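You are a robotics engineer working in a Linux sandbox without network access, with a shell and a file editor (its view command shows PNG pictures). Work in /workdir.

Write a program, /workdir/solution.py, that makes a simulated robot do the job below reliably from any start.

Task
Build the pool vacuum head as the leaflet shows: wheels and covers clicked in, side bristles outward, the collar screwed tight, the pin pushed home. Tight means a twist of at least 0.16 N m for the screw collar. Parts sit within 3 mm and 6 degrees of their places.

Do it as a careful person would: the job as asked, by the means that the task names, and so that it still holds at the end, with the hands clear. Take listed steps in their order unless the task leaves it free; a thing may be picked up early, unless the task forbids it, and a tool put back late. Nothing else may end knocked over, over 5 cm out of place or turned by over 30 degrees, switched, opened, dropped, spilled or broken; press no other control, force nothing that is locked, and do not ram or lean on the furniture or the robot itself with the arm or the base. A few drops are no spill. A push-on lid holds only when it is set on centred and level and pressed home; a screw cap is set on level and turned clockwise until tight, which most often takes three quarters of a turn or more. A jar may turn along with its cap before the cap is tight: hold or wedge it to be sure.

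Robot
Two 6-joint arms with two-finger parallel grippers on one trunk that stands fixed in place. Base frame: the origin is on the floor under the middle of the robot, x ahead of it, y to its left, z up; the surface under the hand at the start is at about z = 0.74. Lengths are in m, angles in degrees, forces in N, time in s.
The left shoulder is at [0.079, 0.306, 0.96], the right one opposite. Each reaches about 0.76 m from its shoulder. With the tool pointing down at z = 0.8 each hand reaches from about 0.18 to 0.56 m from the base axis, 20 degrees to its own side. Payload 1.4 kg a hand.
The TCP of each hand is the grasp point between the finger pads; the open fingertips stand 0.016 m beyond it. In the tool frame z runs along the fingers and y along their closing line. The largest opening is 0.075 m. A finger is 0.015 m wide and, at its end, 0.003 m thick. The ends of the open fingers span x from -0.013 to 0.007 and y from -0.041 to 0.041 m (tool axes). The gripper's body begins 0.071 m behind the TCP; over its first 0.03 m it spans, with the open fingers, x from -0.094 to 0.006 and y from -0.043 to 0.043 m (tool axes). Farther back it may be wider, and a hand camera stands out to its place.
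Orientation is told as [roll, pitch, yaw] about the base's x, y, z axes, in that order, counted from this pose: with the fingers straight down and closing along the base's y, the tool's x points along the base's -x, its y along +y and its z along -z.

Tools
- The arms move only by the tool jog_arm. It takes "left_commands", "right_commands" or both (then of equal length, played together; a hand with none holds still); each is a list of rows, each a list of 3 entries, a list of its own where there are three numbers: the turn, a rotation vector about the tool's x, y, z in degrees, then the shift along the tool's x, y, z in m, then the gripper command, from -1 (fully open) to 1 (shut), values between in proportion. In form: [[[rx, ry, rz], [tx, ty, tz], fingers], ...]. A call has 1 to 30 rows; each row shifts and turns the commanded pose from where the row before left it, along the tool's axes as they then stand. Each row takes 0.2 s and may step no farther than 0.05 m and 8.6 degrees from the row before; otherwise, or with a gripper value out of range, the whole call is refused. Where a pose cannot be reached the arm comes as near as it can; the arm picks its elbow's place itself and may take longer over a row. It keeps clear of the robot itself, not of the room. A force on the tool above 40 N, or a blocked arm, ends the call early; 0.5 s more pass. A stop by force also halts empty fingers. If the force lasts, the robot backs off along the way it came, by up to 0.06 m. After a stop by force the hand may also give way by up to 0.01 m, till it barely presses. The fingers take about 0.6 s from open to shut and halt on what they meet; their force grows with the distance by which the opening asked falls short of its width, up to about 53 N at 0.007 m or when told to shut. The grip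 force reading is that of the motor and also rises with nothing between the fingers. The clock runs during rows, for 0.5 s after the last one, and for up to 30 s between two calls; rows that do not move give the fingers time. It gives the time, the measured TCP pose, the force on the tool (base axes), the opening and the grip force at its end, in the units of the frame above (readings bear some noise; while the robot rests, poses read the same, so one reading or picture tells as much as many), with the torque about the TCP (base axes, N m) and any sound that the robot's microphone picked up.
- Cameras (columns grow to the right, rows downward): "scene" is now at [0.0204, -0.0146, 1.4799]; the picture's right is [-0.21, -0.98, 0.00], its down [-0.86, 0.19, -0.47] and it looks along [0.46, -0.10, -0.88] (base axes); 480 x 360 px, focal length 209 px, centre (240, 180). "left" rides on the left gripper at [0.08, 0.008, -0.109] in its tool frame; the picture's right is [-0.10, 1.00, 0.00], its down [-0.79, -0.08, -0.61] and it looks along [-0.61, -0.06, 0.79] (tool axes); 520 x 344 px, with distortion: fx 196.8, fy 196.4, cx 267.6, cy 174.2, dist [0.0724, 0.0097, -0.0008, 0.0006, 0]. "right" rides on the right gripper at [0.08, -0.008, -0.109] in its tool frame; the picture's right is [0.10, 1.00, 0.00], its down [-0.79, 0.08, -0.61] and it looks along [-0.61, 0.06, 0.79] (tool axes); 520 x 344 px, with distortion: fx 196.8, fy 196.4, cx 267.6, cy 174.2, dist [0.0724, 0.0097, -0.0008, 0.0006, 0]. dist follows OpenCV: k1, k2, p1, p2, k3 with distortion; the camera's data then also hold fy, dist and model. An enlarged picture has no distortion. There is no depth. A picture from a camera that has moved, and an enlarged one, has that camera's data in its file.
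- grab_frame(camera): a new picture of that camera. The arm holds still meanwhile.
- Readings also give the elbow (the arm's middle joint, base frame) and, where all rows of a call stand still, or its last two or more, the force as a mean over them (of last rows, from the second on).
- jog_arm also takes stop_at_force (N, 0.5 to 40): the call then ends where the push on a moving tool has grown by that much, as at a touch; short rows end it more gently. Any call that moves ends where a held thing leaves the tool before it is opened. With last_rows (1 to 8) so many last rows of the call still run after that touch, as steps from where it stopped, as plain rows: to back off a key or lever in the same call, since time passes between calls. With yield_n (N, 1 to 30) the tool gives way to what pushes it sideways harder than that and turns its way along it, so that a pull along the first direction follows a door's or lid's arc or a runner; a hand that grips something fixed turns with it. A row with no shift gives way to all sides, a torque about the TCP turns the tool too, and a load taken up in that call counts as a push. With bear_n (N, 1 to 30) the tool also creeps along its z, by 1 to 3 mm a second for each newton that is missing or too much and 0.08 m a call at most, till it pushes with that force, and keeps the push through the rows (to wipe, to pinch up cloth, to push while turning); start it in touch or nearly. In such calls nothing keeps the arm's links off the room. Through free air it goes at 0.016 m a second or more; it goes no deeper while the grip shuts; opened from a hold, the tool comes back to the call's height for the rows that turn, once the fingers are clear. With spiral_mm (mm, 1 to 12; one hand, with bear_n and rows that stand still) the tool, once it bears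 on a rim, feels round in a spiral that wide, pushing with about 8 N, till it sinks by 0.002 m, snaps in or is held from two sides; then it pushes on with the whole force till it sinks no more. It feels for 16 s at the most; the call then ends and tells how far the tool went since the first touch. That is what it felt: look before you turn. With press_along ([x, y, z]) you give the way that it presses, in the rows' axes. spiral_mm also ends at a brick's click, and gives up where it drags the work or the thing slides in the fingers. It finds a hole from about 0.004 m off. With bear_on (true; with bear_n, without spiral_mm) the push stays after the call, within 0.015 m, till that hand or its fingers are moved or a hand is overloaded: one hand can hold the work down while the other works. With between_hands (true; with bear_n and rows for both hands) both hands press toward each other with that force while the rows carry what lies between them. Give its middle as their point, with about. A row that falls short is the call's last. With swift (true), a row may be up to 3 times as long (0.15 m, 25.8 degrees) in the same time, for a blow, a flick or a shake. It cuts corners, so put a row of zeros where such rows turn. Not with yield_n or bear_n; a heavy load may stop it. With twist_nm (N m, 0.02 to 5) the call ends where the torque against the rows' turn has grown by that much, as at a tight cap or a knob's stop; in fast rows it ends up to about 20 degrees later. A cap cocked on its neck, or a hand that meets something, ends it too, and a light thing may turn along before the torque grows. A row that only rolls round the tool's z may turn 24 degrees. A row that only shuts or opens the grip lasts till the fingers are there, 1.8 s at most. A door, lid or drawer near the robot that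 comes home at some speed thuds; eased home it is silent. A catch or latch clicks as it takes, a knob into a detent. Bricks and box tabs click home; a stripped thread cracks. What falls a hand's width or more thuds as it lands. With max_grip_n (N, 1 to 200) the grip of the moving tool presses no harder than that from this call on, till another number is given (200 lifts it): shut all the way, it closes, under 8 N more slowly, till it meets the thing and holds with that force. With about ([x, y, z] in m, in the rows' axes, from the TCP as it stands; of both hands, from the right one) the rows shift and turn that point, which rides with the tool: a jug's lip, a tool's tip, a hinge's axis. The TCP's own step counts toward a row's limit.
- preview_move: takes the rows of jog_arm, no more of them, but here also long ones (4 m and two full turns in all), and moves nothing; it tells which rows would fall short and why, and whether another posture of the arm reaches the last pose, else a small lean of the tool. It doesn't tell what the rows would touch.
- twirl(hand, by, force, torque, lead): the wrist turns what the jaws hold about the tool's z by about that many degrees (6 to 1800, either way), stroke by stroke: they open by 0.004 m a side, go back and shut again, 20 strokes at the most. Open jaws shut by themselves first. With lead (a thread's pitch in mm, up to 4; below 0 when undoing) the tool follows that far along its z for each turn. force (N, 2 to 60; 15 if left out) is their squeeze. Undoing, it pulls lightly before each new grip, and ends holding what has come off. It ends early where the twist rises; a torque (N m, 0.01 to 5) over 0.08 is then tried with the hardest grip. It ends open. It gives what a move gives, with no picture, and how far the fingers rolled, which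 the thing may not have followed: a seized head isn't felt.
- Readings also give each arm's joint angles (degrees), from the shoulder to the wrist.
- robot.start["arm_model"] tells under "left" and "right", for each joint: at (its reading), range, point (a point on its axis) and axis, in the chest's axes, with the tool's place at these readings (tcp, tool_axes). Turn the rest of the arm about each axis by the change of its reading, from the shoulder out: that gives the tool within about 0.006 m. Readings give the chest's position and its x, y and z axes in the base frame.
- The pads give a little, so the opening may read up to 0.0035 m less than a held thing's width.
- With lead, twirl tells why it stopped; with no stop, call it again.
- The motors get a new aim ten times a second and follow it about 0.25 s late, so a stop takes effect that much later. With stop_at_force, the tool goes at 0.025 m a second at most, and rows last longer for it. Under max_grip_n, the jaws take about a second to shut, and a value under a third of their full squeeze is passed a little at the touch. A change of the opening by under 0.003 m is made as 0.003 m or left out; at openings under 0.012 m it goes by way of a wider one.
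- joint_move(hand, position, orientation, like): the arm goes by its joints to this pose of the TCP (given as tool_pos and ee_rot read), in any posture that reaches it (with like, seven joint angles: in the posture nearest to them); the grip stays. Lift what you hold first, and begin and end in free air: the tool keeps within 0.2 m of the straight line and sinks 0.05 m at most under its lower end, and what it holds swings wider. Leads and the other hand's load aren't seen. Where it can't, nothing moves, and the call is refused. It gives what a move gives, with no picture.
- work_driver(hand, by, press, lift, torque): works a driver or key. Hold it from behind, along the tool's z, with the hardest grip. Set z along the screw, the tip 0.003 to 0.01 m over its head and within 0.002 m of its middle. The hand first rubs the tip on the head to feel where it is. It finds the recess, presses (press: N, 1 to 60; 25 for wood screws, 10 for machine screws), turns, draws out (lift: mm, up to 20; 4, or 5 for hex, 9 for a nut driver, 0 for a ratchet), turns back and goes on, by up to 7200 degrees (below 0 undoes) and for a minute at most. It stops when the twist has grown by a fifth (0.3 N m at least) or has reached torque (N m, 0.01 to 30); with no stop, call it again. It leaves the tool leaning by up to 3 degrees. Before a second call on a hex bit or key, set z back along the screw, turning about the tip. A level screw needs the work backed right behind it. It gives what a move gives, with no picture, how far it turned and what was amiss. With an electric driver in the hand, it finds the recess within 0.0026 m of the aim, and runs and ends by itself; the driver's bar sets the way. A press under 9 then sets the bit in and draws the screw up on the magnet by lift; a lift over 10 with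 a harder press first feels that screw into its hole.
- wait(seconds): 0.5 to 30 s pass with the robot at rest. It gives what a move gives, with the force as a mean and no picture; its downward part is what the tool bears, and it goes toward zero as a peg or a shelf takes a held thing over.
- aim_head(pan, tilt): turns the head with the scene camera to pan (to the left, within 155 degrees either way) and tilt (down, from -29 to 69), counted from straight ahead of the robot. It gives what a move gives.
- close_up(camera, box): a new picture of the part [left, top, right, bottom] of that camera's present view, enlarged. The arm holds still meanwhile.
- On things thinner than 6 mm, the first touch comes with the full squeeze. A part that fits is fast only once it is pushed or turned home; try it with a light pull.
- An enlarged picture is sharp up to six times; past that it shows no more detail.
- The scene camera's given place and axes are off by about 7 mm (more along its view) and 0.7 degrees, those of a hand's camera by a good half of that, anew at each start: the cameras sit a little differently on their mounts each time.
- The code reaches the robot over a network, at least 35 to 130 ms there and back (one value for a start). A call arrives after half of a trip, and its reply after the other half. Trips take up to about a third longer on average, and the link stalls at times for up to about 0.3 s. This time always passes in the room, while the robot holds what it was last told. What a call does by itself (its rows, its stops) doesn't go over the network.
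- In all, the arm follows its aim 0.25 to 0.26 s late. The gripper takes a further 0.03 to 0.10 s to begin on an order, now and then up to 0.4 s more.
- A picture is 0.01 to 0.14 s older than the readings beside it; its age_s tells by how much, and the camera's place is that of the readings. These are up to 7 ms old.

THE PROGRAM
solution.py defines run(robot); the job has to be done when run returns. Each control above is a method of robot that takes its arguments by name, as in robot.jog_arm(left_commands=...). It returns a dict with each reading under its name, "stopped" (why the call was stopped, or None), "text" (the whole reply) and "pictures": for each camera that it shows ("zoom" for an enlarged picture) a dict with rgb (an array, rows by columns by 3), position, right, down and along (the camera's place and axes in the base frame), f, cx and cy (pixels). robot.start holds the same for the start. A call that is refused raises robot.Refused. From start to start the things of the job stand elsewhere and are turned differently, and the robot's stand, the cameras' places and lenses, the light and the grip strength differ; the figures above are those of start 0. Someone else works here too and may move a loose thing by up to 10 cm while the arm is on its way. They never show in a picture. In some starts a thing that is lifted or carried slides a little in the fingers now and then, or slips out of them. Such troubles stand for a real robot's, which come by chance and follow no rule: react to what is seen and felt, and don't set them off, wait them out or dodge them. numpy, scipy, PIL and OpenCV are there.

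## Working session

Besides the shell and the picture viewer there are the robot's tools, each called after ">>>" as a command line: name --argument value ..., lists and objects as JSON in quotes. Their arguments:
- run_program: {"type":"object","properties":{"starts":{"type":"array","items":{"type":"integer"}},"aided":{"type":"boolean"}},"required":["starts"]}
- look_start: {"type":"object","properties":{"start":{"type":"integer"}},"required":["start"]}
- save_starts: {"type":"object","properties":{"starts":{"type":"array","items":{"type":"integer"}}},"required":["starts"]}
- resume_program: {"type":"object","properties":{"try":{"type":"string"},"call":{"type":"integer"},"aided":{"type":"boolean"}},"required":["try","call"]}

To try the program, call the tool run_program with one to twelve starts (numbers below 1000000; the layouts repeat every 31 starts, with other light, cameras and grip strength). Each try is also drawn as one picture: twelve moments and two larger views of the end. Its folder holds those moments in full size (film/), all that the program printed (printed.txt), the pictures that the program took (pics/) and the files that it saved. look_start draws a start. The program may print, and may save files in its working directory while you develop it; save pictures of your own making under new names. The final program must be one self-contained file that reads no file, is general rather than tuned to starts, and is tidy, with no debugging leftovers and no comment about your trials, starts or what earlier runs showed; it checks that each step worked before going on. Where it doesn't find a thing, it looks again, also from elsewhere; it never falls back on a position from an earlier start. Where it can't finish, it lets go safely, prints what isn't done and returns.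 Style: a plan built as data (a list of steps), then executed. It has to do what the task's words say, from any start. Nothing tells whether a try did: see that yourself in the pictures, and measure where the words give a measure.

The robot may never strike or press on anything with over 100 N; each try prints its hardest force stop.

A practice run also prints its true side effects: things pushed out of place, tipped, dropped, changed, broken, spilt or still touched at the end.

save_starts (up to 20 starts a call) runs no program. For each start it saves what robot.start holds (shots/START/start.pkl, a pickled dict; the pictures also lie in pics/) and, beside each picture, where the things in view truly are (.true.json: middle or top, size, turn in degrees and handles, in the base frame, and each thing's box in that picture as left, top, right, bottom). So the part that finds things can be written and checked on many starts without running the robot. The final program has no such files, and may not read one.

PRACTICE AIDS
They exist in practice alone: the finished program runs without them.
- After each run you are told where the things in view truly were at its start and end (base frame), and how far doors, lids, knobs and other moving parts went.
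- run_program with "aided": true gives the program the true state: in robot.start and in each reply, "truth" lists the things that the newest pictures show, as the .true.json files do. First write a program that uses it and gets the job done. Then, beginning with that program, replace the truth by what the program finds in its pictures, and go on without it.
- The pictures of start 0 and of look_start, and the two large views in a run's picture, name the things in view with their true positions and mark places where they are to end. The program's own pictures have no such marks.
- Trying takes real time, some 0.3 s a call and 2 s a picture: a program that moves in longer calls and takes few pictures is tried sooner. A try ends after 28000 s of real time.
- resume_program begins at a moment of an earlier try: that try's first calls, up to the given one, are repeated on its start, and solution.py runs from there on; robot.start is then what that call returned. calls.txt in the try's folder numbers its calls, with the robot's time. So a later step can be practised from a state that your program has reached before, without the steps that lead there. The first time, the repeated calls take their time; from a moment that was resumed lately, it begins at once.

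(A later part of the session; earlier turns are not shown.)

```bash
cd /workdir; cat src/g_job.py
```

```text
# ---------------------------------------------------------------- the work

class Worker:
    """Moves one arm at a time, and knows what it holds."""

    def __init__(self, robot):
        self.robot, self.bench = robot, Bench(robot)
        self.arms = [Arm(robot, 'left'), Arm(robot, 'right')]
        self.arm = self.kind = self.hold = self.fallen = None
        self.clarity, self.vain_sweeps = 0.0, 0

    # -- getting about

    def hand(self):
        """The hand and what it holds, as they hide things from its camera."""
        return [(hand_shape(self.arm.opening), self.arm.T)] + ([(self.kind.shape, self.held())] if self.hold else [])

    def held(self):
        return self.arm.T @ inv(self.hold.tool)

    def carry(self, kind, hold=None):
        self.kind, self.hold, self.clarity = kind, hold, 0.0
        self.bench.carried, self.arm.load = kind, kind.weight if kind else 0.0

    def travel(self, goal):
        """Goes up, over all that is in the way, and down to the goal."""
        arm = self.arm
        load = apply(inv(self.hold.tool), cloud(self.kind.shape, 12 * MM)) if self.hold else np.zeros((0, 3))
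        start, via, end = way_over(arm, goal, Relief(self.bench.airspace()), load)
        top = arm.calibration.pose(start)
        for tries in range(4):
            if (top - arm.T)[2, 3] > 8 * MM or not tries and norm((top - arm.T)[:3, 3]) > 5 * MM:
                arm.line(top)
        if (top - arm.T)[2, 3] > 12 * MM:
            raise Halted('the hand does not rise')
        arm.follow([via, end], 5 * DEG)
        if norm(offset(arm.calibration.pose(end), goal)[:3]) > 5 * MM:
            arm.line(goal)

    def settle(self, tool, tolerance, at=FINGERTIPS):
        """Brings a point of the empty hand to its place, within so many mm. A stretched arm can't do it as finely."""
        if norm(apply(tool - self.arm.T, at)) > 5 * MM:
            self.arm.line(tool, learn=False)
        self.arm.trim(tool, at, max(tolerance, 2.5 * (self.arm.q[2] < 50 * DEG)) * MM)
        if norm(apply(tool - self.arm.T, at)) > 6 * MM:
            raise Halted('something holds the hand back')

    def park(self):
        if self.arm:
            self.travel(self.arm.calibration.pose(PARKED))

    def use(self, arm):
        if arm is not self.arm:
            self.park()
            self.arm = arm
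        arm.resume()

    # -- getting ready

    def clear_view(self):
        for arm in self.arms:
            arm.resume()
            raised = arm.calibration.joints(shifted(arm.T, UP * max(0, 1.0 - arm.T[2, 3])))
            arm.follow([raised, np.r_[-60 * DEG, PARKED[1:]], PARKED], 6 * DEG)

    def survey(self):
        self.park()
        self.bench.overview()

    def find_fingers(self):
        """Corrects the camera's place on the hand by the outline of the fingers."""
        arm, fits = self.arm, []
        for width in (0.025, 0.055):
            arm.open(width)
            pic, fingers = arm.picture(apply(arm.T, np.array([0, 0, -5 * MM])), 2.7), finger_shape(arm.opening)
            pic.T, along = arm.mount, arm.mount[:3, 2]
            pic.maps['dark'] = ramp(pic.image.max(2), 84, 43)
            starts = search(fingers, 'dark', [pose(along * d * MM) for d in (-5, 0, 5)], pic, (), 0.012, along)
            T, quality = max((fit(fingers, T, [pic], belief(4, 0.4), (), (3, 2, 1, 0.5), pose()) for _, T in starts),
                             key=lambda f: f[1])
            dev_fit('fingers', arm.side, quality, T, pic, fingers, ())  # DEV
            if quality > 0.5:
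                fits.append(offset(pose(), T))
        arm.open(WIDEST)
        if fits:
            arm.mount = inv(moved(pose(), np.mean(fits, 0))) @ arm.mount
        return bool(fits)

    def calibrate(self, arm):
        """Learns where the tool truly is from views of the deck in many postures."""
        self.use(arm)
        relief, deck = Relief(self.bench.airspace()), self.bench.deck
        side = np.sign(arm.chain.root[1])
        points = [apply(deck, np.array([0, y * side, 0])) for y in (0.11, 0.02, -0.06)]
        fingers_found, tried = False, []
        for _ in range(16):
            close = len(arm.calibration.views) >= 3
            distances = np.array((0.22, 0.27) if close else (0.27, 0.33)) + 0.08 * self.bench.missing(FORK)
            found = [viewpoints(arm, p, distances, relief, 0.03 if close else 0.06) for p in points]
            tools, q = (np.concatenate(x) for x in zip(*found))
            gaps = [np.linalg.norm((q - other) * [1.5, 1.5, 1, 1, 1.5, 0.5], axis=1) for other in tried]
            best = np.min(gaps, 0).argmax() if tried else reach_cost(arm, tools, [0 * UP]).argmin()
            tried.append(q[best])
            self.travel(tools[best])
            fingers_found = fingers_found or self.find_fingers()
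            pics = [arm.picture(), arm.picture(apply(arm.T, np.array([0.01, 0, 0.09])), 1.8)]
            T, quality = self.bench.sight_deck(pics, self.hand(), 0.025 if close else 0.055, calibrated=False)
            note('calib', '%.2f' % quality, offset(arm.T, deck @ inv(T) @ arm.T) / np.repeat([MM, DEG], 3))  # DEV
            if fingers_found and quality > 0.38:
                arm.calibration.learn(arm.q, arm.strain, deck @ inv(T) @ arm.T)
            if len(arm.calibration.views) >= 10:
                return
        if len(arm.calibration.views) < 5:
            raise Trouble('the hand camera does not make out the deck')

    # -- looking for parts

    def unseen(self):
        return [kind for kind in PARTS if self.bench.missing(kind) > 0]

    def go_to_view(self, point, distances=(0.28, 0.34), unlike=(), along=-UP):
        """Brings a hand's camera to where it looks at that point of the table, about along that way and from another
        side than in those pictures; False if neither gets there."""
        point, relief, options = np.r_[point[:2], TABLE], Relief(self.bench.airspace()), []
        distances = (0.31, 0.34, 0.37) if self.bench.missing(FORK) else distances
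        for arm in [self.arm] if self.hold else self.arms:
            tools = viewpoints(arm, point, distances, relief)[0]
            rays = tools[:, :3, :3] @ SIGHT
            costs = 8 * (1 - rays @ along) + reach_cost(arm, tools, [0 * UP]) / 2 + (arm is not self.arm)
            for pic in unlike:
                costs += 30 * np.maximum(0, rays @ unit(point - pic.T[:3, 3]) - 0.78) + 2 * (arm is not self.arm)
            options += [(cost, arm, tool) for cost, tool in zip(costs, tools) if np.isfinite(cost)]
        if options:
            _, arm, tool = min(options, key=lambda o: o[0])
            self.use(arm)
            if not self.hold:
                arm.prepare(WIDEST)
            self.travel(tool)
        return bool(options)

    def find_fallen(self, kind, around):
        """Looks there for a part that may lie in any way and on anything."""
        if self.go_to_view(around):
            for T in self.bench.suspects(kind, self.arm.picture(), self.hand(), pose(around))[:3]:
                views = []
                for _ in range(3):
                    if self.go_to_view(T[:3, 3], (0.21, 0.25, 0.3), [wide for wide, _ in views]):
                        views.append((self.arm.picture(), self.arm.picture(T[:3, 3], 2.8)))
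                dev_views(self, kind, T, views)  # DEV
                if views and self.bench.identify(kind, T[:3, 3], views):
                    return
                self.bench.mistaken.append((kind, T))

    def sweep(self):
        """Looks over the table with the hands' cameras till all parts are found, first behind the tall things."""
        bench = self.bench
        eye = np.array(self.robot.start['pictures']['scene']['position'])
        shadows = [t.T[:3, 3] + 0.07 * unit((t.T[:3, 3] - eye) * [1, 1, 0]) for t in bench.loose if t.kind is FORK]
        places = [bench.middle + [x, y, 0] for x, y in (
            (0.17, -0.2), (0.17, -0.42), (-0.08, -0.48), (-0.08, -0.26), (0.17, 0.0),
            (0.17, 0.2), (0.17, 0.42), (-0.08, 0.48), (-0.08, 0.26), (-0.12, 0.0))]
        for point in shadows + places:
            if self.unseen() and self.go_to_view(point):
                bench.survey(self.arm.picture(), self.hand(), pose(point), 0.17)
                note('sweep', point, [k.name for k in self.unseen()])  # DEV
        for point in [bench.middle + [0, 0.1, 0], bench.middle - [0, 0.1, 0]] + places:
            for kind in self.unseen():
                self.find_fallen(kind, point)
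        self.vain_sweeps += bool(self.unseen())

    # -- taking a part

    def take(self, route, thing):
        kind, bench, near = route.kind, self.bench, None
        for _ in range(4):
            cost, arm, hold, tool = route.pick(thing, near)
            if not np.isfinite(cost):
                raise Trouble(f'the {kind.name} is out of reach')
            above = shifted(tool, UP * max(0.04, kind.top(thing.T) + 0.045 - tool[2, 3]))
            if near and arm is near[0] and apart(tool, near[1]) < 0.03 and turn_between(tool, near[1]) < 20 * DEG:
                break
            self.use(arm)
            roomy = Relief(bench.obstacles(thing)).gap(placed(above, finger_cloud(WIDEST)), 2) > 5 * MM
            arm.prepare(WIDEST if roomy else hold.width + 18 * MM)
            self.travel(above)
            self.inspect(thing)
            near = arm, tool
        note('take', kind.name, arm.side, '%.1f' % cost, 'at', thing.T[:3, 3] * 1e3, 'w', hold.width, 'q', arm.calibration.joints(tool) / DEG)  # DEV
        grasp, thing.tried = inv(thing.T) @ tool, (*thing.tried, tool[:3, :3])
        arm.prepare(hold.width + 18 * MM)
        arm.line(shifted(tool, UP * (above[2, 3] - tool[2, 3] - 0.02)))
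        if not bench.inspect(arm, thing):
            self.inspect(thing)
            if apart(thing.T @ grasp, tool) > 8 * MM or turn_between(thing.T @ grasp, tool) > 15 * DEG:
                raise Trouble(f'the {kind.name} has been moved')
        arm.line(thing.T @ grasp)
        bench.inspect(arm, thing)
        self.settle(thing.T @ grasp, kind.aim)
        arm.shut(kind.squeeze)
        note('grip', arm.opening * 1e3, hold.width * 1e3, arm.reply[arm.side + '_grasp_force'])  # DEV
        if not -4.5 * MM < arm.opening - hold.width < 2.5 * MM:
            arm.open(hold.width + 18 * MM)
            raise Trouble(f'the fingers did not shut on the {kind.name} as they should')
        bench.loose.remove(thing)
        twin = min((thing.T @ pose(R=S) for S in kind.same), key=lambda T: turn_between(T @ hold.tool, tool))
        grasp = inv(twin) @ arm.T
        self.carry(kind, replace(hold, tool=grasp @ pose([0, apply(inv(grasp) @ hold.tool, FINGERTIPS)[1], 0])))
        arm.line(shifted(arm.T, UP * 0.025))
        self.sight_held()

    def inspect(self, thing):
        if len(thing.tried) > 3 or not self.bench.inspect(self.arm, thing, rough=True):
            self.bench.loose.remove(thing)
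            self.bench.mistaken.append((thing.kind, thing.T))
            raise Lost(f'the {thing.kind.name} is not where it was')

    def check_grip(self):
        if self.hold and self.arm.opening < self.hold.width - 6 * MM:
            self.fallen = self.kind, self.held()[:3, 3]
            self.carry(None)
            raise Lost(f'the {self.fallen[0].name} has slipped out of the fingers')

    def sight_held(self, pic=None, others=()):
        """Measures how the part sits in the fingers, and looks farther if it seems to have slid."""
        self.check_grip()
        kind, arm, T, tips = self.kind, self.arm, self.held(), self.arm.T @ pose(FINGERTIPS)
        pic = pic or arm.picture(T[:3, 3], kind.zoom)
        others, info = self.hand()[:1] + list(others), belief((2, 1, 2), (1.5, 4, 1.5), arm.T[:3, :3])
        line = self.hold.tool[:3, 1]
        square = turn_onto((line * (abs(line) > 0.17)) @ self.hold.tool[:3, :3], [0, 1, 0])
        best = measure_part(kind, T, pic, info, others, tips @ pose(R=square) @ inv(tips) @ T)
        if best[1] < max(0.3, 0.8 * self.clarity):
            for turn in (0, -7, 7, -15, 15, -25, 25)[:1 if kind is WHEEL else 7]:
                starts = [tips @ pose([x, 0, z], ry(turn * DEG)) @ inv(tips) @ T
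                          for x, z in grid([0, -5, 5], [0, -5, 5, 10]) * MM]
                start = Outline(kind.shape, starts[0], [pic], others).best(starts, info, 2.5, 1)[0]
                found = fit(kind.shape, start, [pic], info, others, (1.5, 0.6))
                best = found if found[1] > best[1] + 0.06 else best
        dev_fit('held', kind.name, best[1], best[0], pic, kind.shape, others)  # DEV
        d = offset(inv(arm.T) @ T, inv(arm.T) @ best[0]) / np.repeat([MM, DEG], 3)  # DEV
        if abs(d).max() > 1 or not self.clarity or best[1] < 0.8 * self.clarity: note('held', '%.2f' % best[1], d, 'w %.1f' % (arm.opening * 1e3))  # DEV
        if best[1] > 0.25:
            self.hold, self.clarity = replace(self.hold, tool=inv(best[0]) @ arm.T), best[1]

    def let_go(self):
        arm, width = self.arm, self.hold.width
        self.carry(None)
        arm.relax()
        arm.open(width + 14 * MM)
        arm.rise(0.04)

    def set_down(self, tool):
        arm, kind = self.arm, self.kind
        part = tool @ inv(self.hold.tool)
        self.travel(shifted(tool, UP * 0.018))
        self.sight_held()
        arm.line(shifted(part @ self.hold.tool, -UP * 2 * MM), learn=False)
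        T = kind.settled(self.held())
        askew = T[2, 2] < 0.2 and kind is not WHEEL
        self.bench.loose.append(Thing(kind, kind.lying(T[:3, :3], *T[:2, 3], 0), askew))
        self.let_go()

    def put_down(self):
        route = Route(self.bench, self.arms, self.kind, self.kind.seats[0])
        self.set_down(route.place(self.arm, self.hold, afresh=True)[0])

    def put_aside(self, thing, clear_of):
        route = Route(self.bench, self.arms, thing.kind, thing.kind.seats[0], clear_of)
        self.take(route, thing)
        self.set_down(route.place(self.arm, self.hold, afresh=True)[0])

    def draw_nearer(self, thing):
        """Draws a part that lies out of reach over the table with the tips of the shut fingers."""
        arm, tool, pull = best_pull(self.arms, thing, Relief(self.bench.obstacles(thing)))
        note('pull', arm.side, thing.T[:3, 3] * 1e3, tool[:3, 3] * 1e3, pull * 1e3, arm.calibration.joints(tool) / DEG)  # DEV
        self.use(arm)
        arm.prepare(0)
        self.travel(shifted(tool, UP * 0.025))
        arm.line(tool, learn=False)
        try:
            arm.load = -3.0
            arm.line(shifted(tool, pull), 2 * DEG, learn=False)
        finally:
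            arm.load = 0.0
        arm.relax()
        arm.rise(0.04)
        self.bench.loose.remove(thing)
        self.survey()
        self.sweep()

    def make_room(self, route, thing):
        """For a part that neither hand gets at: puts aside what is in the way, or else draws the part nearer."""
        bench = self.bench
        if self.go_to_view(thing.T[:3, 3], (0.2, 0.26, 0.32)):
            self.inspect(thing)
< truncated lines 298-300 >
...rt(t.T, thing.T)):
            if other is not thing and other.kind in PARTS and (other.kind is FORK or apart(other.T, thing.T) < 0.17):
                bench.loose.remove(other)
                in_the_way = Route(bench, self.arms, route.kind, route.seat).sure(thing)
                bench.loose.append(other)
                if in_the_way:
                    return self.put_aside(other, thing.T)
        self.draw_nearer(thing)

    # -- at the deck

    def sight_seat(self, reach=0.0):
        """Measures the deck, which may be off by `reach`, and the held part together; gives the enlarged picture."""
        self.check_grip()
        arm, bench = self.arm, self.bench
        close = (self.held()[:3, 3], self.kind.zoom) if self.hold else (apply(arm.T, np.array([0, 0, 0.03])), 1.9)
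        pics = [arm.picture(*close)]
        T, quality = (bench.deck, 0) if reach else bench.glimpse_deck(pics[0], self.hand())
        for reach in (max(reach, 6 * MM), 30 * MM):
            if quality < 0.37:
                pics = pics if len(pics) > 1 else [arm.picture(), *pics]
                T, quality = max((T, quality), bench.sight_deck(pics, self.hand(), reach), key=lambda f: f[1])
        d = offset(bench.deck, T) / np.repeat([MM, DEG], 3)  # DEV
        if abs(d).max() > 2.5 or quality < 0.4: note('deck', '%.2f' % quality, d)  # DEV
        if quality < 0.3:
            raise Lost('the deck is not where it was')
        bench.deck = T
        if self.hold:
            self.sight_held(pics[-1], bench.assembly())
        return pics[-1]

    def reach_on_deck(self, arm, tool, width, above=0.03):
        """Takes the empty hand down to a pose in the deck's frame."""
        self.use(arm)
        arm.prepare(width)
        self.travel(shifted(self.bench.deck @ tool, UP * above))
        self.sight_seat(12 * MM)
        arm.line(shifted(self.bench.deck @ tool, UP * 0.012))
        self.sight_seat()
        self.settle(shifted(self.bench.deck @ tool, UP * 0.012), 1.5)
        arm.line(self.bench.deck @ tool)
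        self.sight_seat()

    def sight_fitted(self, part):
        """Where a fitted part is in the deck's frame. The pin may also have rolled in its holes."""
        kind, bench, pic, rolls = part.kind, self.bench, self.sight_seat(12 * MM), [0]
        T, others = bench.deck @ part.T, self.hand() + bench.assembly(part)
        if kind is PIN:
            pic, rolls = self.arm.picture(T[:3, 3], 4.5), range(-30, 46, 15)
        along, way = np.abs(kind.inward), bench.deck[:3, :3] @ kind.inward
        info = belief(0.4 + 3 * along, 3 + np.ptp(rolls) / 8 * along, bench.deck[:3, :3])
        starts = [moved(T, np.r_[-way * d * MM, way * a * DEG]) for d in np.arange(0, kind.proud, 4) for a in rolls]
        starts.sort(key=lambda S: -likeness(kind.shape, kind.tone, S, pic, others, 3).sum(0).max())
        guided = max((measure(kind.shape, start, [pic], info, others) for start in starts[:6]),
                     key=lambda found: rating(kind, *found, pic, others))
        free = measure(kind.shape, guided[0], [pic], belief(6, 6), others)
        T, quality = free if free[1] > guided[1] + 0.12 else guided
        dev_fit('seated', kind.name, quality, T, pic, kind.shape, others, bench.deck @ part.T)  # DEV
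        note('SEATED', kind.name, '%.2f %.2f' % (guided[1], free[1]), offset(part.T, inv(bench.deck) @ T) / np.repeat([MM, DEG], 3), offset(part.T, inv(bench.deck) @ free[0])[:3] / MM, self.arm.sounds)  # DEV
        if quality < 0.22:
            bench.fitted.remove(part)
            raise Lost(f'the {kind.name} is not in its seat')
        return inv(bench.deck) @ T

    def tamp(self, part, high):
        """Presses a part home with the fingertips, harder and harder till it clicks."""
        kind, bench, tip = part.kind, self.bench, np.array([7, 0, 16]) * MM
        top = [0, 0, kind.top(part.T) - part.T[2, 3] + max(3, high) * MM]
        holds = [Pinch(pose(top, rz(h * DEG) @ ry(-a * DEG) @ DOWN) @ pose(-tip), 12 * MM, 0, True)
                 for h in (90, 270) for a in (5, 15, 25, 35)]
        place = bench.deck @ pose(part.T[:3, 3])
        arm, (tool,) = best_hold(self.arms, self.arm, [place], holds, Relief(bench.obstacles()))
        tool = inv(bench.deck) @ tool
        self.reach_on_deck(arm, shifted(tool, UP * 4 * MM), 12 * MM)
        self.settle(bench.deck @ shifted(tool, UP * 4 * MM), 1.2, tip)
        arm.line(bench.deck @ shifted(tool, -UP * 6 * MM), learn=False)
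        with suppress(Halted):
            for force in (15, 24, 31, 38, 46)[:5 if kind.clicks else 2]:
                if not self.clicked():
                    arm.press(-UP * force, tip)
                    note('tamp', force, np.array(arm.reply[arm.side + '_wrist_force']), (apply(inv(bench.deck) @ arm.T, tip) - apply(tool, tip)) / MM)  # DEV
        arm.relax()
        arm.rise(0.04)

    def clicked(self):
        return any(arm.sounds.rfind('snap') > arm.sounds.rfind('pop') for arm in self.arms)

    def hush(self):
        for arm in self.arms:
            arm.sounds = ''


class Seating:
    """Brings the held part through its gates into its seat. Lengths are in mm, along the deck's axes.

    One big joint drives the part in, as that keeps its line best; others steer it beforehand. What the camera
    tells is a little off, so it keeps odds on where the opening truly is, and betters them with every try."""
    OFFSETS = np.linspace(-5, 5, 51)

    def __init__(self, worker, seat, tool):
        self.worker, self.arm, self.kind, self.bench = worker, worker.arm, worker.kind, worker.bench
        self.inward = np.array(self.kind.inward, float)
        self.across = np.eye(3)[self.inward == 0]
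        self.seated = inv(self.bench.deck) @ tool @ inv(worker.hold.tool)
        self.seated[:3, 3] = self.kind.entering(seat)[:3, 3]
        self.nose = self.inward * self.kind.nose * MM
        self.joints = ([1, 3, 4] if self.inward[2] else [0, 1, 3]) + [5] * bool(self.kind.period)
        self.driver, self.farther = np.arange(6) == self.joints[0], self.kind.farther
        radii = np.hypot(*np.meshgrid(self.OFFSETS, self.OFFSETS))
        self.odds = np.exp(-0.5 * (radii / 0.7) ** 2) + 0.03 * np.exp(-0.5 * (radii / 2) ** 2)
        self.planned = self.awkwardness()

    def awkwardness(self):
        tool = self.goal(self.kind.short)[None]
        return (reach_cost(self.arm, tool, [0 * UP]) + sight_cost(self.kind, tool))[0]

    def check_hold(self):
        if self.awkwardness() > self.planned + 5:
            raise Trouble(f'the {self.kind.name} has turned too far in the fingers')

    def ray(self):
        return unit((inv(self.worker.hold.tool) - self.arm.mount)[:3, 3]) @ (inv(self.arm.T) @ self.bench.deck)[:3, :3]

    def tip(self):
        return apply(inv(self.worker.hold.tool), self.nose)

    def way(self):
        return self.bench.deck[:3, :3] @ self.inward

    def goal(self, before, aim=(0, 0)):
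        away = np.dot(aim, self.across) + self.farther * self.ray() - before * self.inward
        return self.bench.deck @ shifted(self.seated, away * MM) @ self.worker.hold.tool

    def drive(self, distance, q):
        """The driver's turn that takes the nose inward by that distance."""
        return self.driver * distance * MM / (self.way() @ self.arm.chain.jacobian(q, self.tip())[:3, self.joints[0]])

    def standing(self):
        """How far the nose is before the seat, how far it is off to the sides, and the part's tilt."""
        part = inv(self.bench.deck) @ self.worker.held()
        miss = (apply(part, self.nose) - apply(self.seated, self.nose)) / MM - self.farther * self.ray()
        axis = (part @ inv(self.seated))[:3, :3] @ self.inward
        return -miss @ self.inward, self.across @ miss, norm(np.cross(axis, self.inward))

    def look(self, reach=0.0):
        self.worker.sight_seat(reach)
        note('standing', '%.1f' % self.standing()[0], self.standing()[1], rotvec((inv(self.bench.deck) @ self.worker.held() @ inv(self.seated))[:3, :3]) / DEG)  # DEV

    def next_gate(self):
        before, _, tilt = self.standing()
        return next((gate for gate in self.kind.gates if before + 22 * tilt > gate[0] - 2.2), None)

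    def chances(self, play, offsets):
        return ndtr((play - abs(self.OFFSETS - offsets)) / 0.3)

    def best_aim(self, gate):
        A, B = (self.chances(play, self.OFFSETS[:, None]) for play in gate[1:])
        return self.OFFSETS[list(np.unravel_index((A @ self.odds @ B).argmax(), A.shape))]

    def approach(self):
        """Sights the seat from over the whole assembly."""
        hover = self.goal(self.kind.gates[0][0] + 8)
        bottom = self.kind.bottom(hover @ inv(self.worker.hold.tool))
        self.worker.travel(shifted(hover, UP * max(0.01, self.bench.top() + 0.012 - bottom)))
        self.arm.resume()
        self.look(12 * MM)

    def set_out(self, gate):
        """Goes, with all joints, to where a stroke leads into the gate with the part level."""
        q = self.arm.calibration.joints(self.goal(gate[0]))
        self.arm.line(self.arm.calibration.pose(q - self.drive(8, q)))
        self.look(6 * MM)

    def line_up(self, gate, aim):
        room, leeway = (6.5, 2.5) if gate is self.kind.gates[0] else (4.5, 1.4)
        tolerance = np.where(self.driver, leeway, np.clip(0.35 * min(gate[1:]), 0.22, 0.8)) * MM
        self.arm.trim(self.goal(gate[0], aim), self.tip(), tolerance, self.joints, self.drive(room, self.arm.q))

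    def stroke(self, before):
        turns = self.arm.corrections(self.goal(before), self.tip(), self.joints)[0]
        with suppress(Halted):
            self.arm.follow(self.arm.q + turns * self.driver, 0.6 * DEG, self.driver, learn=False)

    def slide(self, before, aim=(0, 0)):
        with suppress(Halted):
            self.arm.line(self.goal(before, aim), 1.5 * DEG, learn=False)

    def insist(self):
        """A light push, under which a part that has landed on a lead-in slides on."""
        self.arm.press(self.way() * 3.5, self.tip(), self.way() * 3 * MM, 4)
        self.arm.relax(2)

    def try_gate(self, gate):
        before, _, tilt = self.standing()
        if before > gate[0] + 14 or tilt > 2.2 * DEG and gate is self.kind.gates[0]:
            self.set_out(gate)
        aim = self.best_aim(gate)
        self.line_up(gate, aim)
        if min(gate[1:]) < 1:
            self.look()
            self.line_up(gate, aim)
        self.stroke(gate[0] - 8)
        self.look()
        if self.next_gate() is gate:
            note('INSIST')  # DEV
            self.insist()
            self.look()
        if self.next_gate() is gate:
            self.missed(gate, aim)
        note('GATE', gate[0], 'aim', aim, 'BLOCKED farther %.1f' % self.farther if self.next_gate() is gate else 'passed')  # DEV

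    def missed(self, gate, aim):
        """Learns from a part that rests on the rim of a gate: how far off that is, and where the opening is not."""
        self.farther -= 0.6 * np.clip(self.standing()[0] - gate[0], -3, 3) * (self.ray() @ self.inward)
        self.farther = np.clip(self.farther, self.kind.farther - 4, self.kind.farther + 4)
        for at in (aim, self.standing()[1]):
            self.odds *= 1 - 0.55 * np.outer(*map(self.chances, gate[1:], at))

    def push_home(self):
        kind, arm = self.kind, self.arm
        with suppress(Halted):
            if self.standing()[0] > kind.short + 4:
                self.slide(kind.short)
                self.look()
            left = max(0, self.standing()[0] - kind.short)
            for force in kind.pushes:
                if not self.worker.clicked():
                    arm.press(self.way() * force, self.tip(), self.way() * left * MM)
                    note('press', force, np.array(arm.reply[arm.side + '_wrist_force']))  # DEV
                left = 0

    def through(self):
        return self.next_gate() is None or self.worker.clicked()

    def draw_back(self):
        distance = self.kind.gates[0][0] + 10 - self.standing()[0]
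        with suppress(Halted):
            self.arm.line(shifted(self.arm.T, -self.way() * max(2, distance) * MM), 1.5 * DEG, learn=False)

    def run(self):
        self.approach()
        self.check_hold()
        try:
            self.set_out(self.kind.gates[0])
            for _ in range(12):
                if not self.through():
                    self.check_hold()
                    self.try_gate(self.next_gate())
            if not self.through():
                raise Trouble(f'the {self.kind.name} does not go in')
            self.push_home()
        except Trouble:
            self.worker.check_grip()
            self.draw_back()
            raise
        self.worker.check_grip()
        self.bench.fitted.append(Thing(self.kind, self.seated))
        self.worker.let_go()


class RingSeating(Seating):
    """Where the ring lands on the neck, that side tips up in the fingers. So it is led off toward that side."""

    def insist(self):
        if self.standing()[2] < 4 * DEG:
            return super().insist()
        normal = self.worker.held()[:3, 2]
        for step in (-unit(normal * [1, 1, 0]) * normal[2] * 3 * MM, -UP * 6 * MM):
            with suppress(Halted):
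                self.arm.line(shifted(self.arm.T, step), 1.5 * DEG, learn=False)


class ForkSeating(Seating):
    """The ribs beside the lug have no lead-in. So the fork comes tilted and a little short: its lower edge dips
    between the ribs and is swept against the far one, and then the other edge is clear of the near one."""

    def insist(self):
        if self.next_gate() is self.kind.gates[0]:
            return super().insist()
        before = self.standing()[0]
        self.slide(before - 1.5, (9, 0))
        self.look()
        self.slide(before - 9, (6, 0))

    def push_home(self):
        self.seated = self.kind.like(self.kind.seats[0], self.seated)
        self.slide(3)
        self.look()
        super().push_home()


class PinSeating(Seating):
    """The pin goes in level. No single joint takes it far along its line, so that only brings its tip to the hole."""

    def next_gate(self):
        return self.kind.gates[0] if self.standing()[0] > 26 else None

    def try_gate(self, gate):
        aim = self.best_aim(gate)
        self.line_up(gate, aim)
        self.look()
        self.line_up(gate, aim)
        self.stroke(gate[0] - 4)
        self.look()
        self.slide(19)
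        self.look()
        note('GATE', gate[0], 'aim', aim, 'BLOCKED' if self.next_gate() else 'passed')  # DEV
        if self.next_gate():
            self.missed(gate, aim)
            self.set_out(gate)

    def push_home(self):
        """Held lightly, the pin follows its holes and does not jam. The hand stops before it would touch the fork."""
        self.arm.shut(8)
        for beyond in (0, 4, 8):
            if self.standing()[0] > self.kind.short:
                self.slide(5 - beyond)
                self.look()


SEATINGS = {RING: RingSeating, FORK: ForkSeating, PIN: PinSeating}
```

```bash
cd /workdir; cat src/h_steps.py; sed -n 292,303p src/g_job.py
```

```text
# ---------------------------------------------------------------- the steps

class Job(Worker):
    def get_ready(self):
        if self.bench.deck is None:
            self.clear_view()
        self.survey()
        note('missing', [k.name for k in self.unseen()])  # DEV
        for arm in self.arms[::-1]:
            if len(arm.calibration.views) < 5:
                self.calibrate(arm)
        self.sweep()

    def free_seat(self, kind):
        """Of the seats that are still empty, the one farthest from the parts."""
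        bench = self.bench
        middle = np.mean([t.T for t in bench.loose if t.kind is kind] or [bench.deck], 0)
        seats = [S for S in kind.seats if not any(t.kind is kind and apart(t.T, S) < 0.01 for t in bench.fitted)]
        return max(seats, key=lambda S: apart(bench.deck @ S, middle))

    def fetch(self, kind, seat):
        """Takes one of the loose parts of that kind, and gives its route."""
        for _ in range(4):
            route, things = Route(self.bench, self.arms, kind, seat), [t for t in self.bench.loose if t.kind is kind]
            things = [t for t in things if t.askew] or things
            if not things:
                raise Lost(f'no {kind.name} is in sight')
            thing = route.choose(things)
            if np.isfinite(route.pick(thing)[0]):
                self.take(route, thing)
                return route
            self.make_room(route, thing)
        raise Trouble(f'the {kind.name} is out of reach')

    def bring(self, kind):
        """Brings one part of that kind to a seat, if need be by way of the table."""
        if self.hold and self.kind is not kind:
            self.put_down()
        seat, afresh = self.free_seat(kind), bool(self.hold)
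        route = Route(self.bench, self.arms, kind, seat) if self.hold else self.fetch(kind, seat)
        for _ in range(6):
            tool, at_seat = route.place(self.arm, self.hold, afresh)
            note('place', at_seat, tool[:3, 3] * 1e3, 'q', self.arm.calibration.joints(tool) / DEG)  # DEV
            if at_seat:
                self.hush()
                return SEATINGS.get(kind, Seating)(self, seat, tool).run()
            self.set_down(tool)
            self.take(route, self.bench.loose[-1])
            afresh = False
        raise Trouble(f'the {kind.name} could not be brought to its seat')

    def mount(self, kind, count):
        """Sees to it that so many parts of that kind are home, going by the last one's click or else by its looks."""
        bench = self.bench
        if sum(t.kind is kind for t in bench.fitted) < count:
            self.bring(kind)
        part = bench.fitted[-1]
        for _ in range(3):
            if kind.clicks and self.clicked():
                return
            T = self.sight_fitted(part)
            miss, inward = offset(part.T, T), np.array(kind.inward)
            high, aside = -miss[:3] @ inward / MM, norm(np.cross(miss[:3], inward)) / MM
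            askew = aside > 1.8 or norm(np.cross(miss[3:], inward)) > kind.slant * DEG
            if askew and kind is not PIN or high > (kind.gates[-1][0] - 2.2 if len(kind.pushes) > 1 else kind.proud):
                bench.fitted.remove(part)
                bench.loose.append(Thing(kind, bench.deck @ T, askew=True))
                raise Trouble(f'the {kind.name} is not in its seat')
            if high < kind.proud and not kind.clicks:
                return
            self.tamp(part, high)
        raise Trouble(f'the {kind.name} does not go home')

    def last_fitted(self, kind):
        """The part that was fitted last; it is fitted anew if it has come off."""
        if self.bench.fitted[-1].kind is not kind:
            self.mount(kind, 1)
        return self.bench.fitted[-1]

    def pinch_pin(self, pin, short):
        """Takes the pin lightly by the back of its head, which sets that square, and pushes it on."""
        bench, way = self.bench, np.array(PIN.inward)
        holds = pinches((0, -7, 3.5), 15.6, [90], (40, 43, 46))
        behind = bench.deck @ shifted(pin.T, -way * short)
        arm, (tool,) = best_hold(self.arms, self.arm, [behind], holds, Relief(bench.obstacles(pin)))
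        tool = inv(bench.deck) @ tool
        self.reach_on_deck(arm, tool, 32 * MM)
        self.settle(bench.deck @ tool, 1.2)
        arm.shut(8)
        note('pinch', offset(tool, inv(bench.deck) @ arm.T) / np.repeat([MM, DEG], 3), 'w %.1f' % (arm.opening * 1e3))  # DEV
        with suppress(Halted):
            arm.line(bench.deck @ shifted(tool, way * (short + 4 * MM)), 1.5 * DEG, learn=False)
            arm.press(bench.deck[:3, :3] @ way * 3, FINGERTIPS)
        note('pushed', short * 1e3, offset(tool, inv(bench.deck) @ arm.T) / np.repeat([MM, DEG], 3), 'w %.1f' % (arm.opening * 1e3))  # DEV
        arm.relax()
        arm.open(30 * MM)
        arm.rise(0.04)

    def squeeze_pin(self, short):
        """Squeezes the pin on, with one finger on its head and one behind the post that stops it."""
        bench = self.bench
        grip = pinches((55, -4.6 - short / MM / 2, 42), 61, [0], [39])[0].tool
        arm = min(self.arms, key=lambda a: reach_cost(a, (bench.deck @ grip)[None], [0 * UP])[0] + (a is not self.arm))
        self.use(arm)
        arm.prepare(WIDEST)
        self.travel(shifted(bench.deck @ grip, UP * 0.04))
        for height in (0.012, 0):
            arm.line(shifted(bench.deck @ grip, UP * height))
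            self.settle(shifted(bench.deck @ grip, UP * height), 1)
        note('squeeze at', offset(grip, inv(bench.deck) @ arm.T) / np.repeat([MM, DEG], 3), np.array(arm.reply[arm.side + '_wrist_force']))  # DEV
        for force in (10, 25):
            arm.shut(force)
            note('squeeze', force, 'w %.1f' % (arm.opening * 1e3), arm.reply[arm.side + '_grasp_force'])  # DEV
        home = 52.5 * MM < arm.opening < 54.8 * MM
        arm.open(arm.opening + 7 * MM)
        arm.rise(0.04)
        return home

    def sight_pin(self, pin):
        """By how much the pin is short of home, and how far it has rolled."""
        place = (self.bench.deck @ pin.T)[:3, 3]
        self.go_to_view(place, (0.22, 0.26, 0.3), along=unit([0, 0.4, -1]))
        miss, ray = offset(pin.T, self.sight_fitted(pin)), place - (self.arm.T @ self.arm.mount)[:3, 3]
        note('PIN', '%.1f' % ((miss[2] * ray[1] / ray[2] - miss[1]) * 1e3), '%.1f' % (miss[4] / DEG))  # DEV
        return max(0, miss[2] * ray[1] / ray[2] - miss[1]), abs(miss[4])

    def push_pin(self):
        """Pushes the pin till it is seen to be home. If it sticks, the deck would slide, so then it is squeezed."""
        pin, squeezed = self.last_fitted(PIN), False
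        for tries in range(7):
            short, roll = self.sight_pin(pin)
            home = short < (3 if squeezed else 1.8) * MM
            if home and roll < 4.5 * DEG:
                return
            if tries % 2 and not home and short < 14 * MM:
                squeezed = self.squeeze_pin(short)
            else:
                self.pinch_pin(pin, short)
        raise Trouble('the pin does not go home')

    def screw_collar(self):
        """Turns the collar clockwise, stroke by stroke, till it is down and resists."""
        bench, collar = self.bench, self.last_fitted(COLLAR)
        poses = [bench.deck @ pose(collar.T[:3, 3] + UP * 4 * MM, rz(a * DEG)) for a in range(120, -121, -10)]
        arm, tools = best_hold(self.arms, self.arm, poses, COLLAR.pinches, Relief(bench.obstacles(collar)), (11, 9, 7))
        tools, width = inv(bench.deck) @ tools, COLLAR.pinches[0].width + 12 * MM
        self.reach_on_deck(arm, tools[0], width)
        for _ in range(30):
            self.settle(bench.deck @ tools[0], 1.5)
            arm.shut(COLLAR.squeeze)
            q0, d0 = arm.T, bench.deck  # DEV
            if abs(arm.opening - COLLAR.pinches[0].width) > 3 * MM:
                arm.open(width)
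                raise Trouble('the fingers did not shut on the collar as they should')
            path, tight = [arm.calibration.joints(bench.deck @ shifted(T, -UP * 3 * MM)) for T in tools], False
            try:
                arm.follow(path[1:], 2.5 * DEG, learn=False, twist_nm=0.35)
            except Halted:
                tight = any(arm.resists(np.sign(path[-1] - path[0])[5]) for _ in range(3))
            note('stroke', _, tight, 'w %.1f' % (arm.opening * 1e3), offset(q0, arm.T) / np.repeat([MM, DEG], 3), np.round(arm.reply[arm.side + '_moment'], 2).tolist(), np.array(arm.reply[arm.side + '_wrist_force']))  # DEV
            arm.relax(2)
            arm.open(width)
            reached = np.argmin([turn_between(bench.deck @ T, arm.T) for T in tools])
            arm.follow([arm.calibration.joints(bench.deck @ T) for T in tools[max(0, reached - 1)::-1]])
            high = (self.sight_fitted(collar) - collar.T)[2, 3]
            note('deck moved', offset(d0, bench.deck) / np.repeat([MM, DEG], 3))  # DEV
            if tight and high < 2 * MM:
                return arm.rise(0.04)
        raise Trouble('the collar does not get tight')

    def recover(self, trouble):
        """Gets the hand clear after a step has failed, and finds again what is lost."""
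        if self.arm:
            with suppress(Lost):
                self.check_grip()
            with suppress(Halted):
                if not self.hold:
                    self.arm.open(max(self.arm.opening, 0.03))
                self.arm.rise(max(0.01, min(0.06, TABLE + 0.16 - self.arm.T[2, 3])))
        fallen, self.fallen = self.fallen, None
        if fallen and trouble:
            self.find_fallen(*fallen)
        astray = isinstance(trouble, (Lost, Halted)) and not fallen
        if trouble and self.bench.deck is not None and (astray or self.unseen()):
            self.survey()
            self.sweep()

    def attempt(self, name, action, *arguments):
        """Does a step, in several tries if need be; gives what is amiss if none succeeds."""
        trouble, self.vain_sweeps = None, 0
        for _ in range(10):
            if self.vain_sweeps > 2:
                break
            try:
                if trouble:
                    self.recover(trouble)
                return action(self, *arguments)
            except Exception as error:
                trouble = error
                print(f'Trying to {name}: {error}.')
                note('TROUBLE', repr(error), '' if isinstance(error, Trouble) else __import__('traceback').format_exc())  # DEV
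        return trouble

    def give_up(self):
        """Sets down what the hand holds, and takes the hands clear."""
        with suppress(Trouble, self.robot.Refused):
            self.recover(None)
            if self.hold:
                self.put_down()
            self.park()


def plan():
    steps = [('find the parts and calibrate the arms', Job.get_ready)]
    for kind in PARTS:
        count = len(kind.seats)
        steps += [(f'fit the {kind.name}' + f' no. {n}' * (count > 1), Job.mount, kind, n) for n in range(1, count + 1)]
        steps += [('screw the collar tight', Job.screw_collar)] * (kind is COLLAR)
    return steps + [('push the pin home', Job.push_pin), ('take the hands clear', Job.park)]


def run(robot):
    job, steps = Job(robot), plan()
    for i, (name, *step) in enumerate(steps):
        trouble = job.attempt(name, *step)
        if trouble:
            job.give_up()
            print(f'Could not {name}: {trouble}.')
            print('Not done:', '; '.join(step[0] for step in steps[i:-1]))
            return
    print('The vacuum head is built.')

    def make_room(self, route, thing):
        """For a part that neither hand gets at: puts aside what is in the way, or else draws the part nearer."""
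        bench = self.bench
        if self.go_to_view(thing.T[:3, 3], (0.2, 0.26, 0.32)):
            self.inspect(thing)
        if route.sure(thing):
            return
        for other in sorted(bench.loose, key=lambda t: apart(t.T, thing.T)):
            if other is not thing and other.kind in PARTS and (other.kind is FORK or apart(other.T, thing.T) < 0.17):
                bench.loose.remove(other)
                in_the_way = Route(bench, self.arms, route.kind, route.seat).sure(thing)
```

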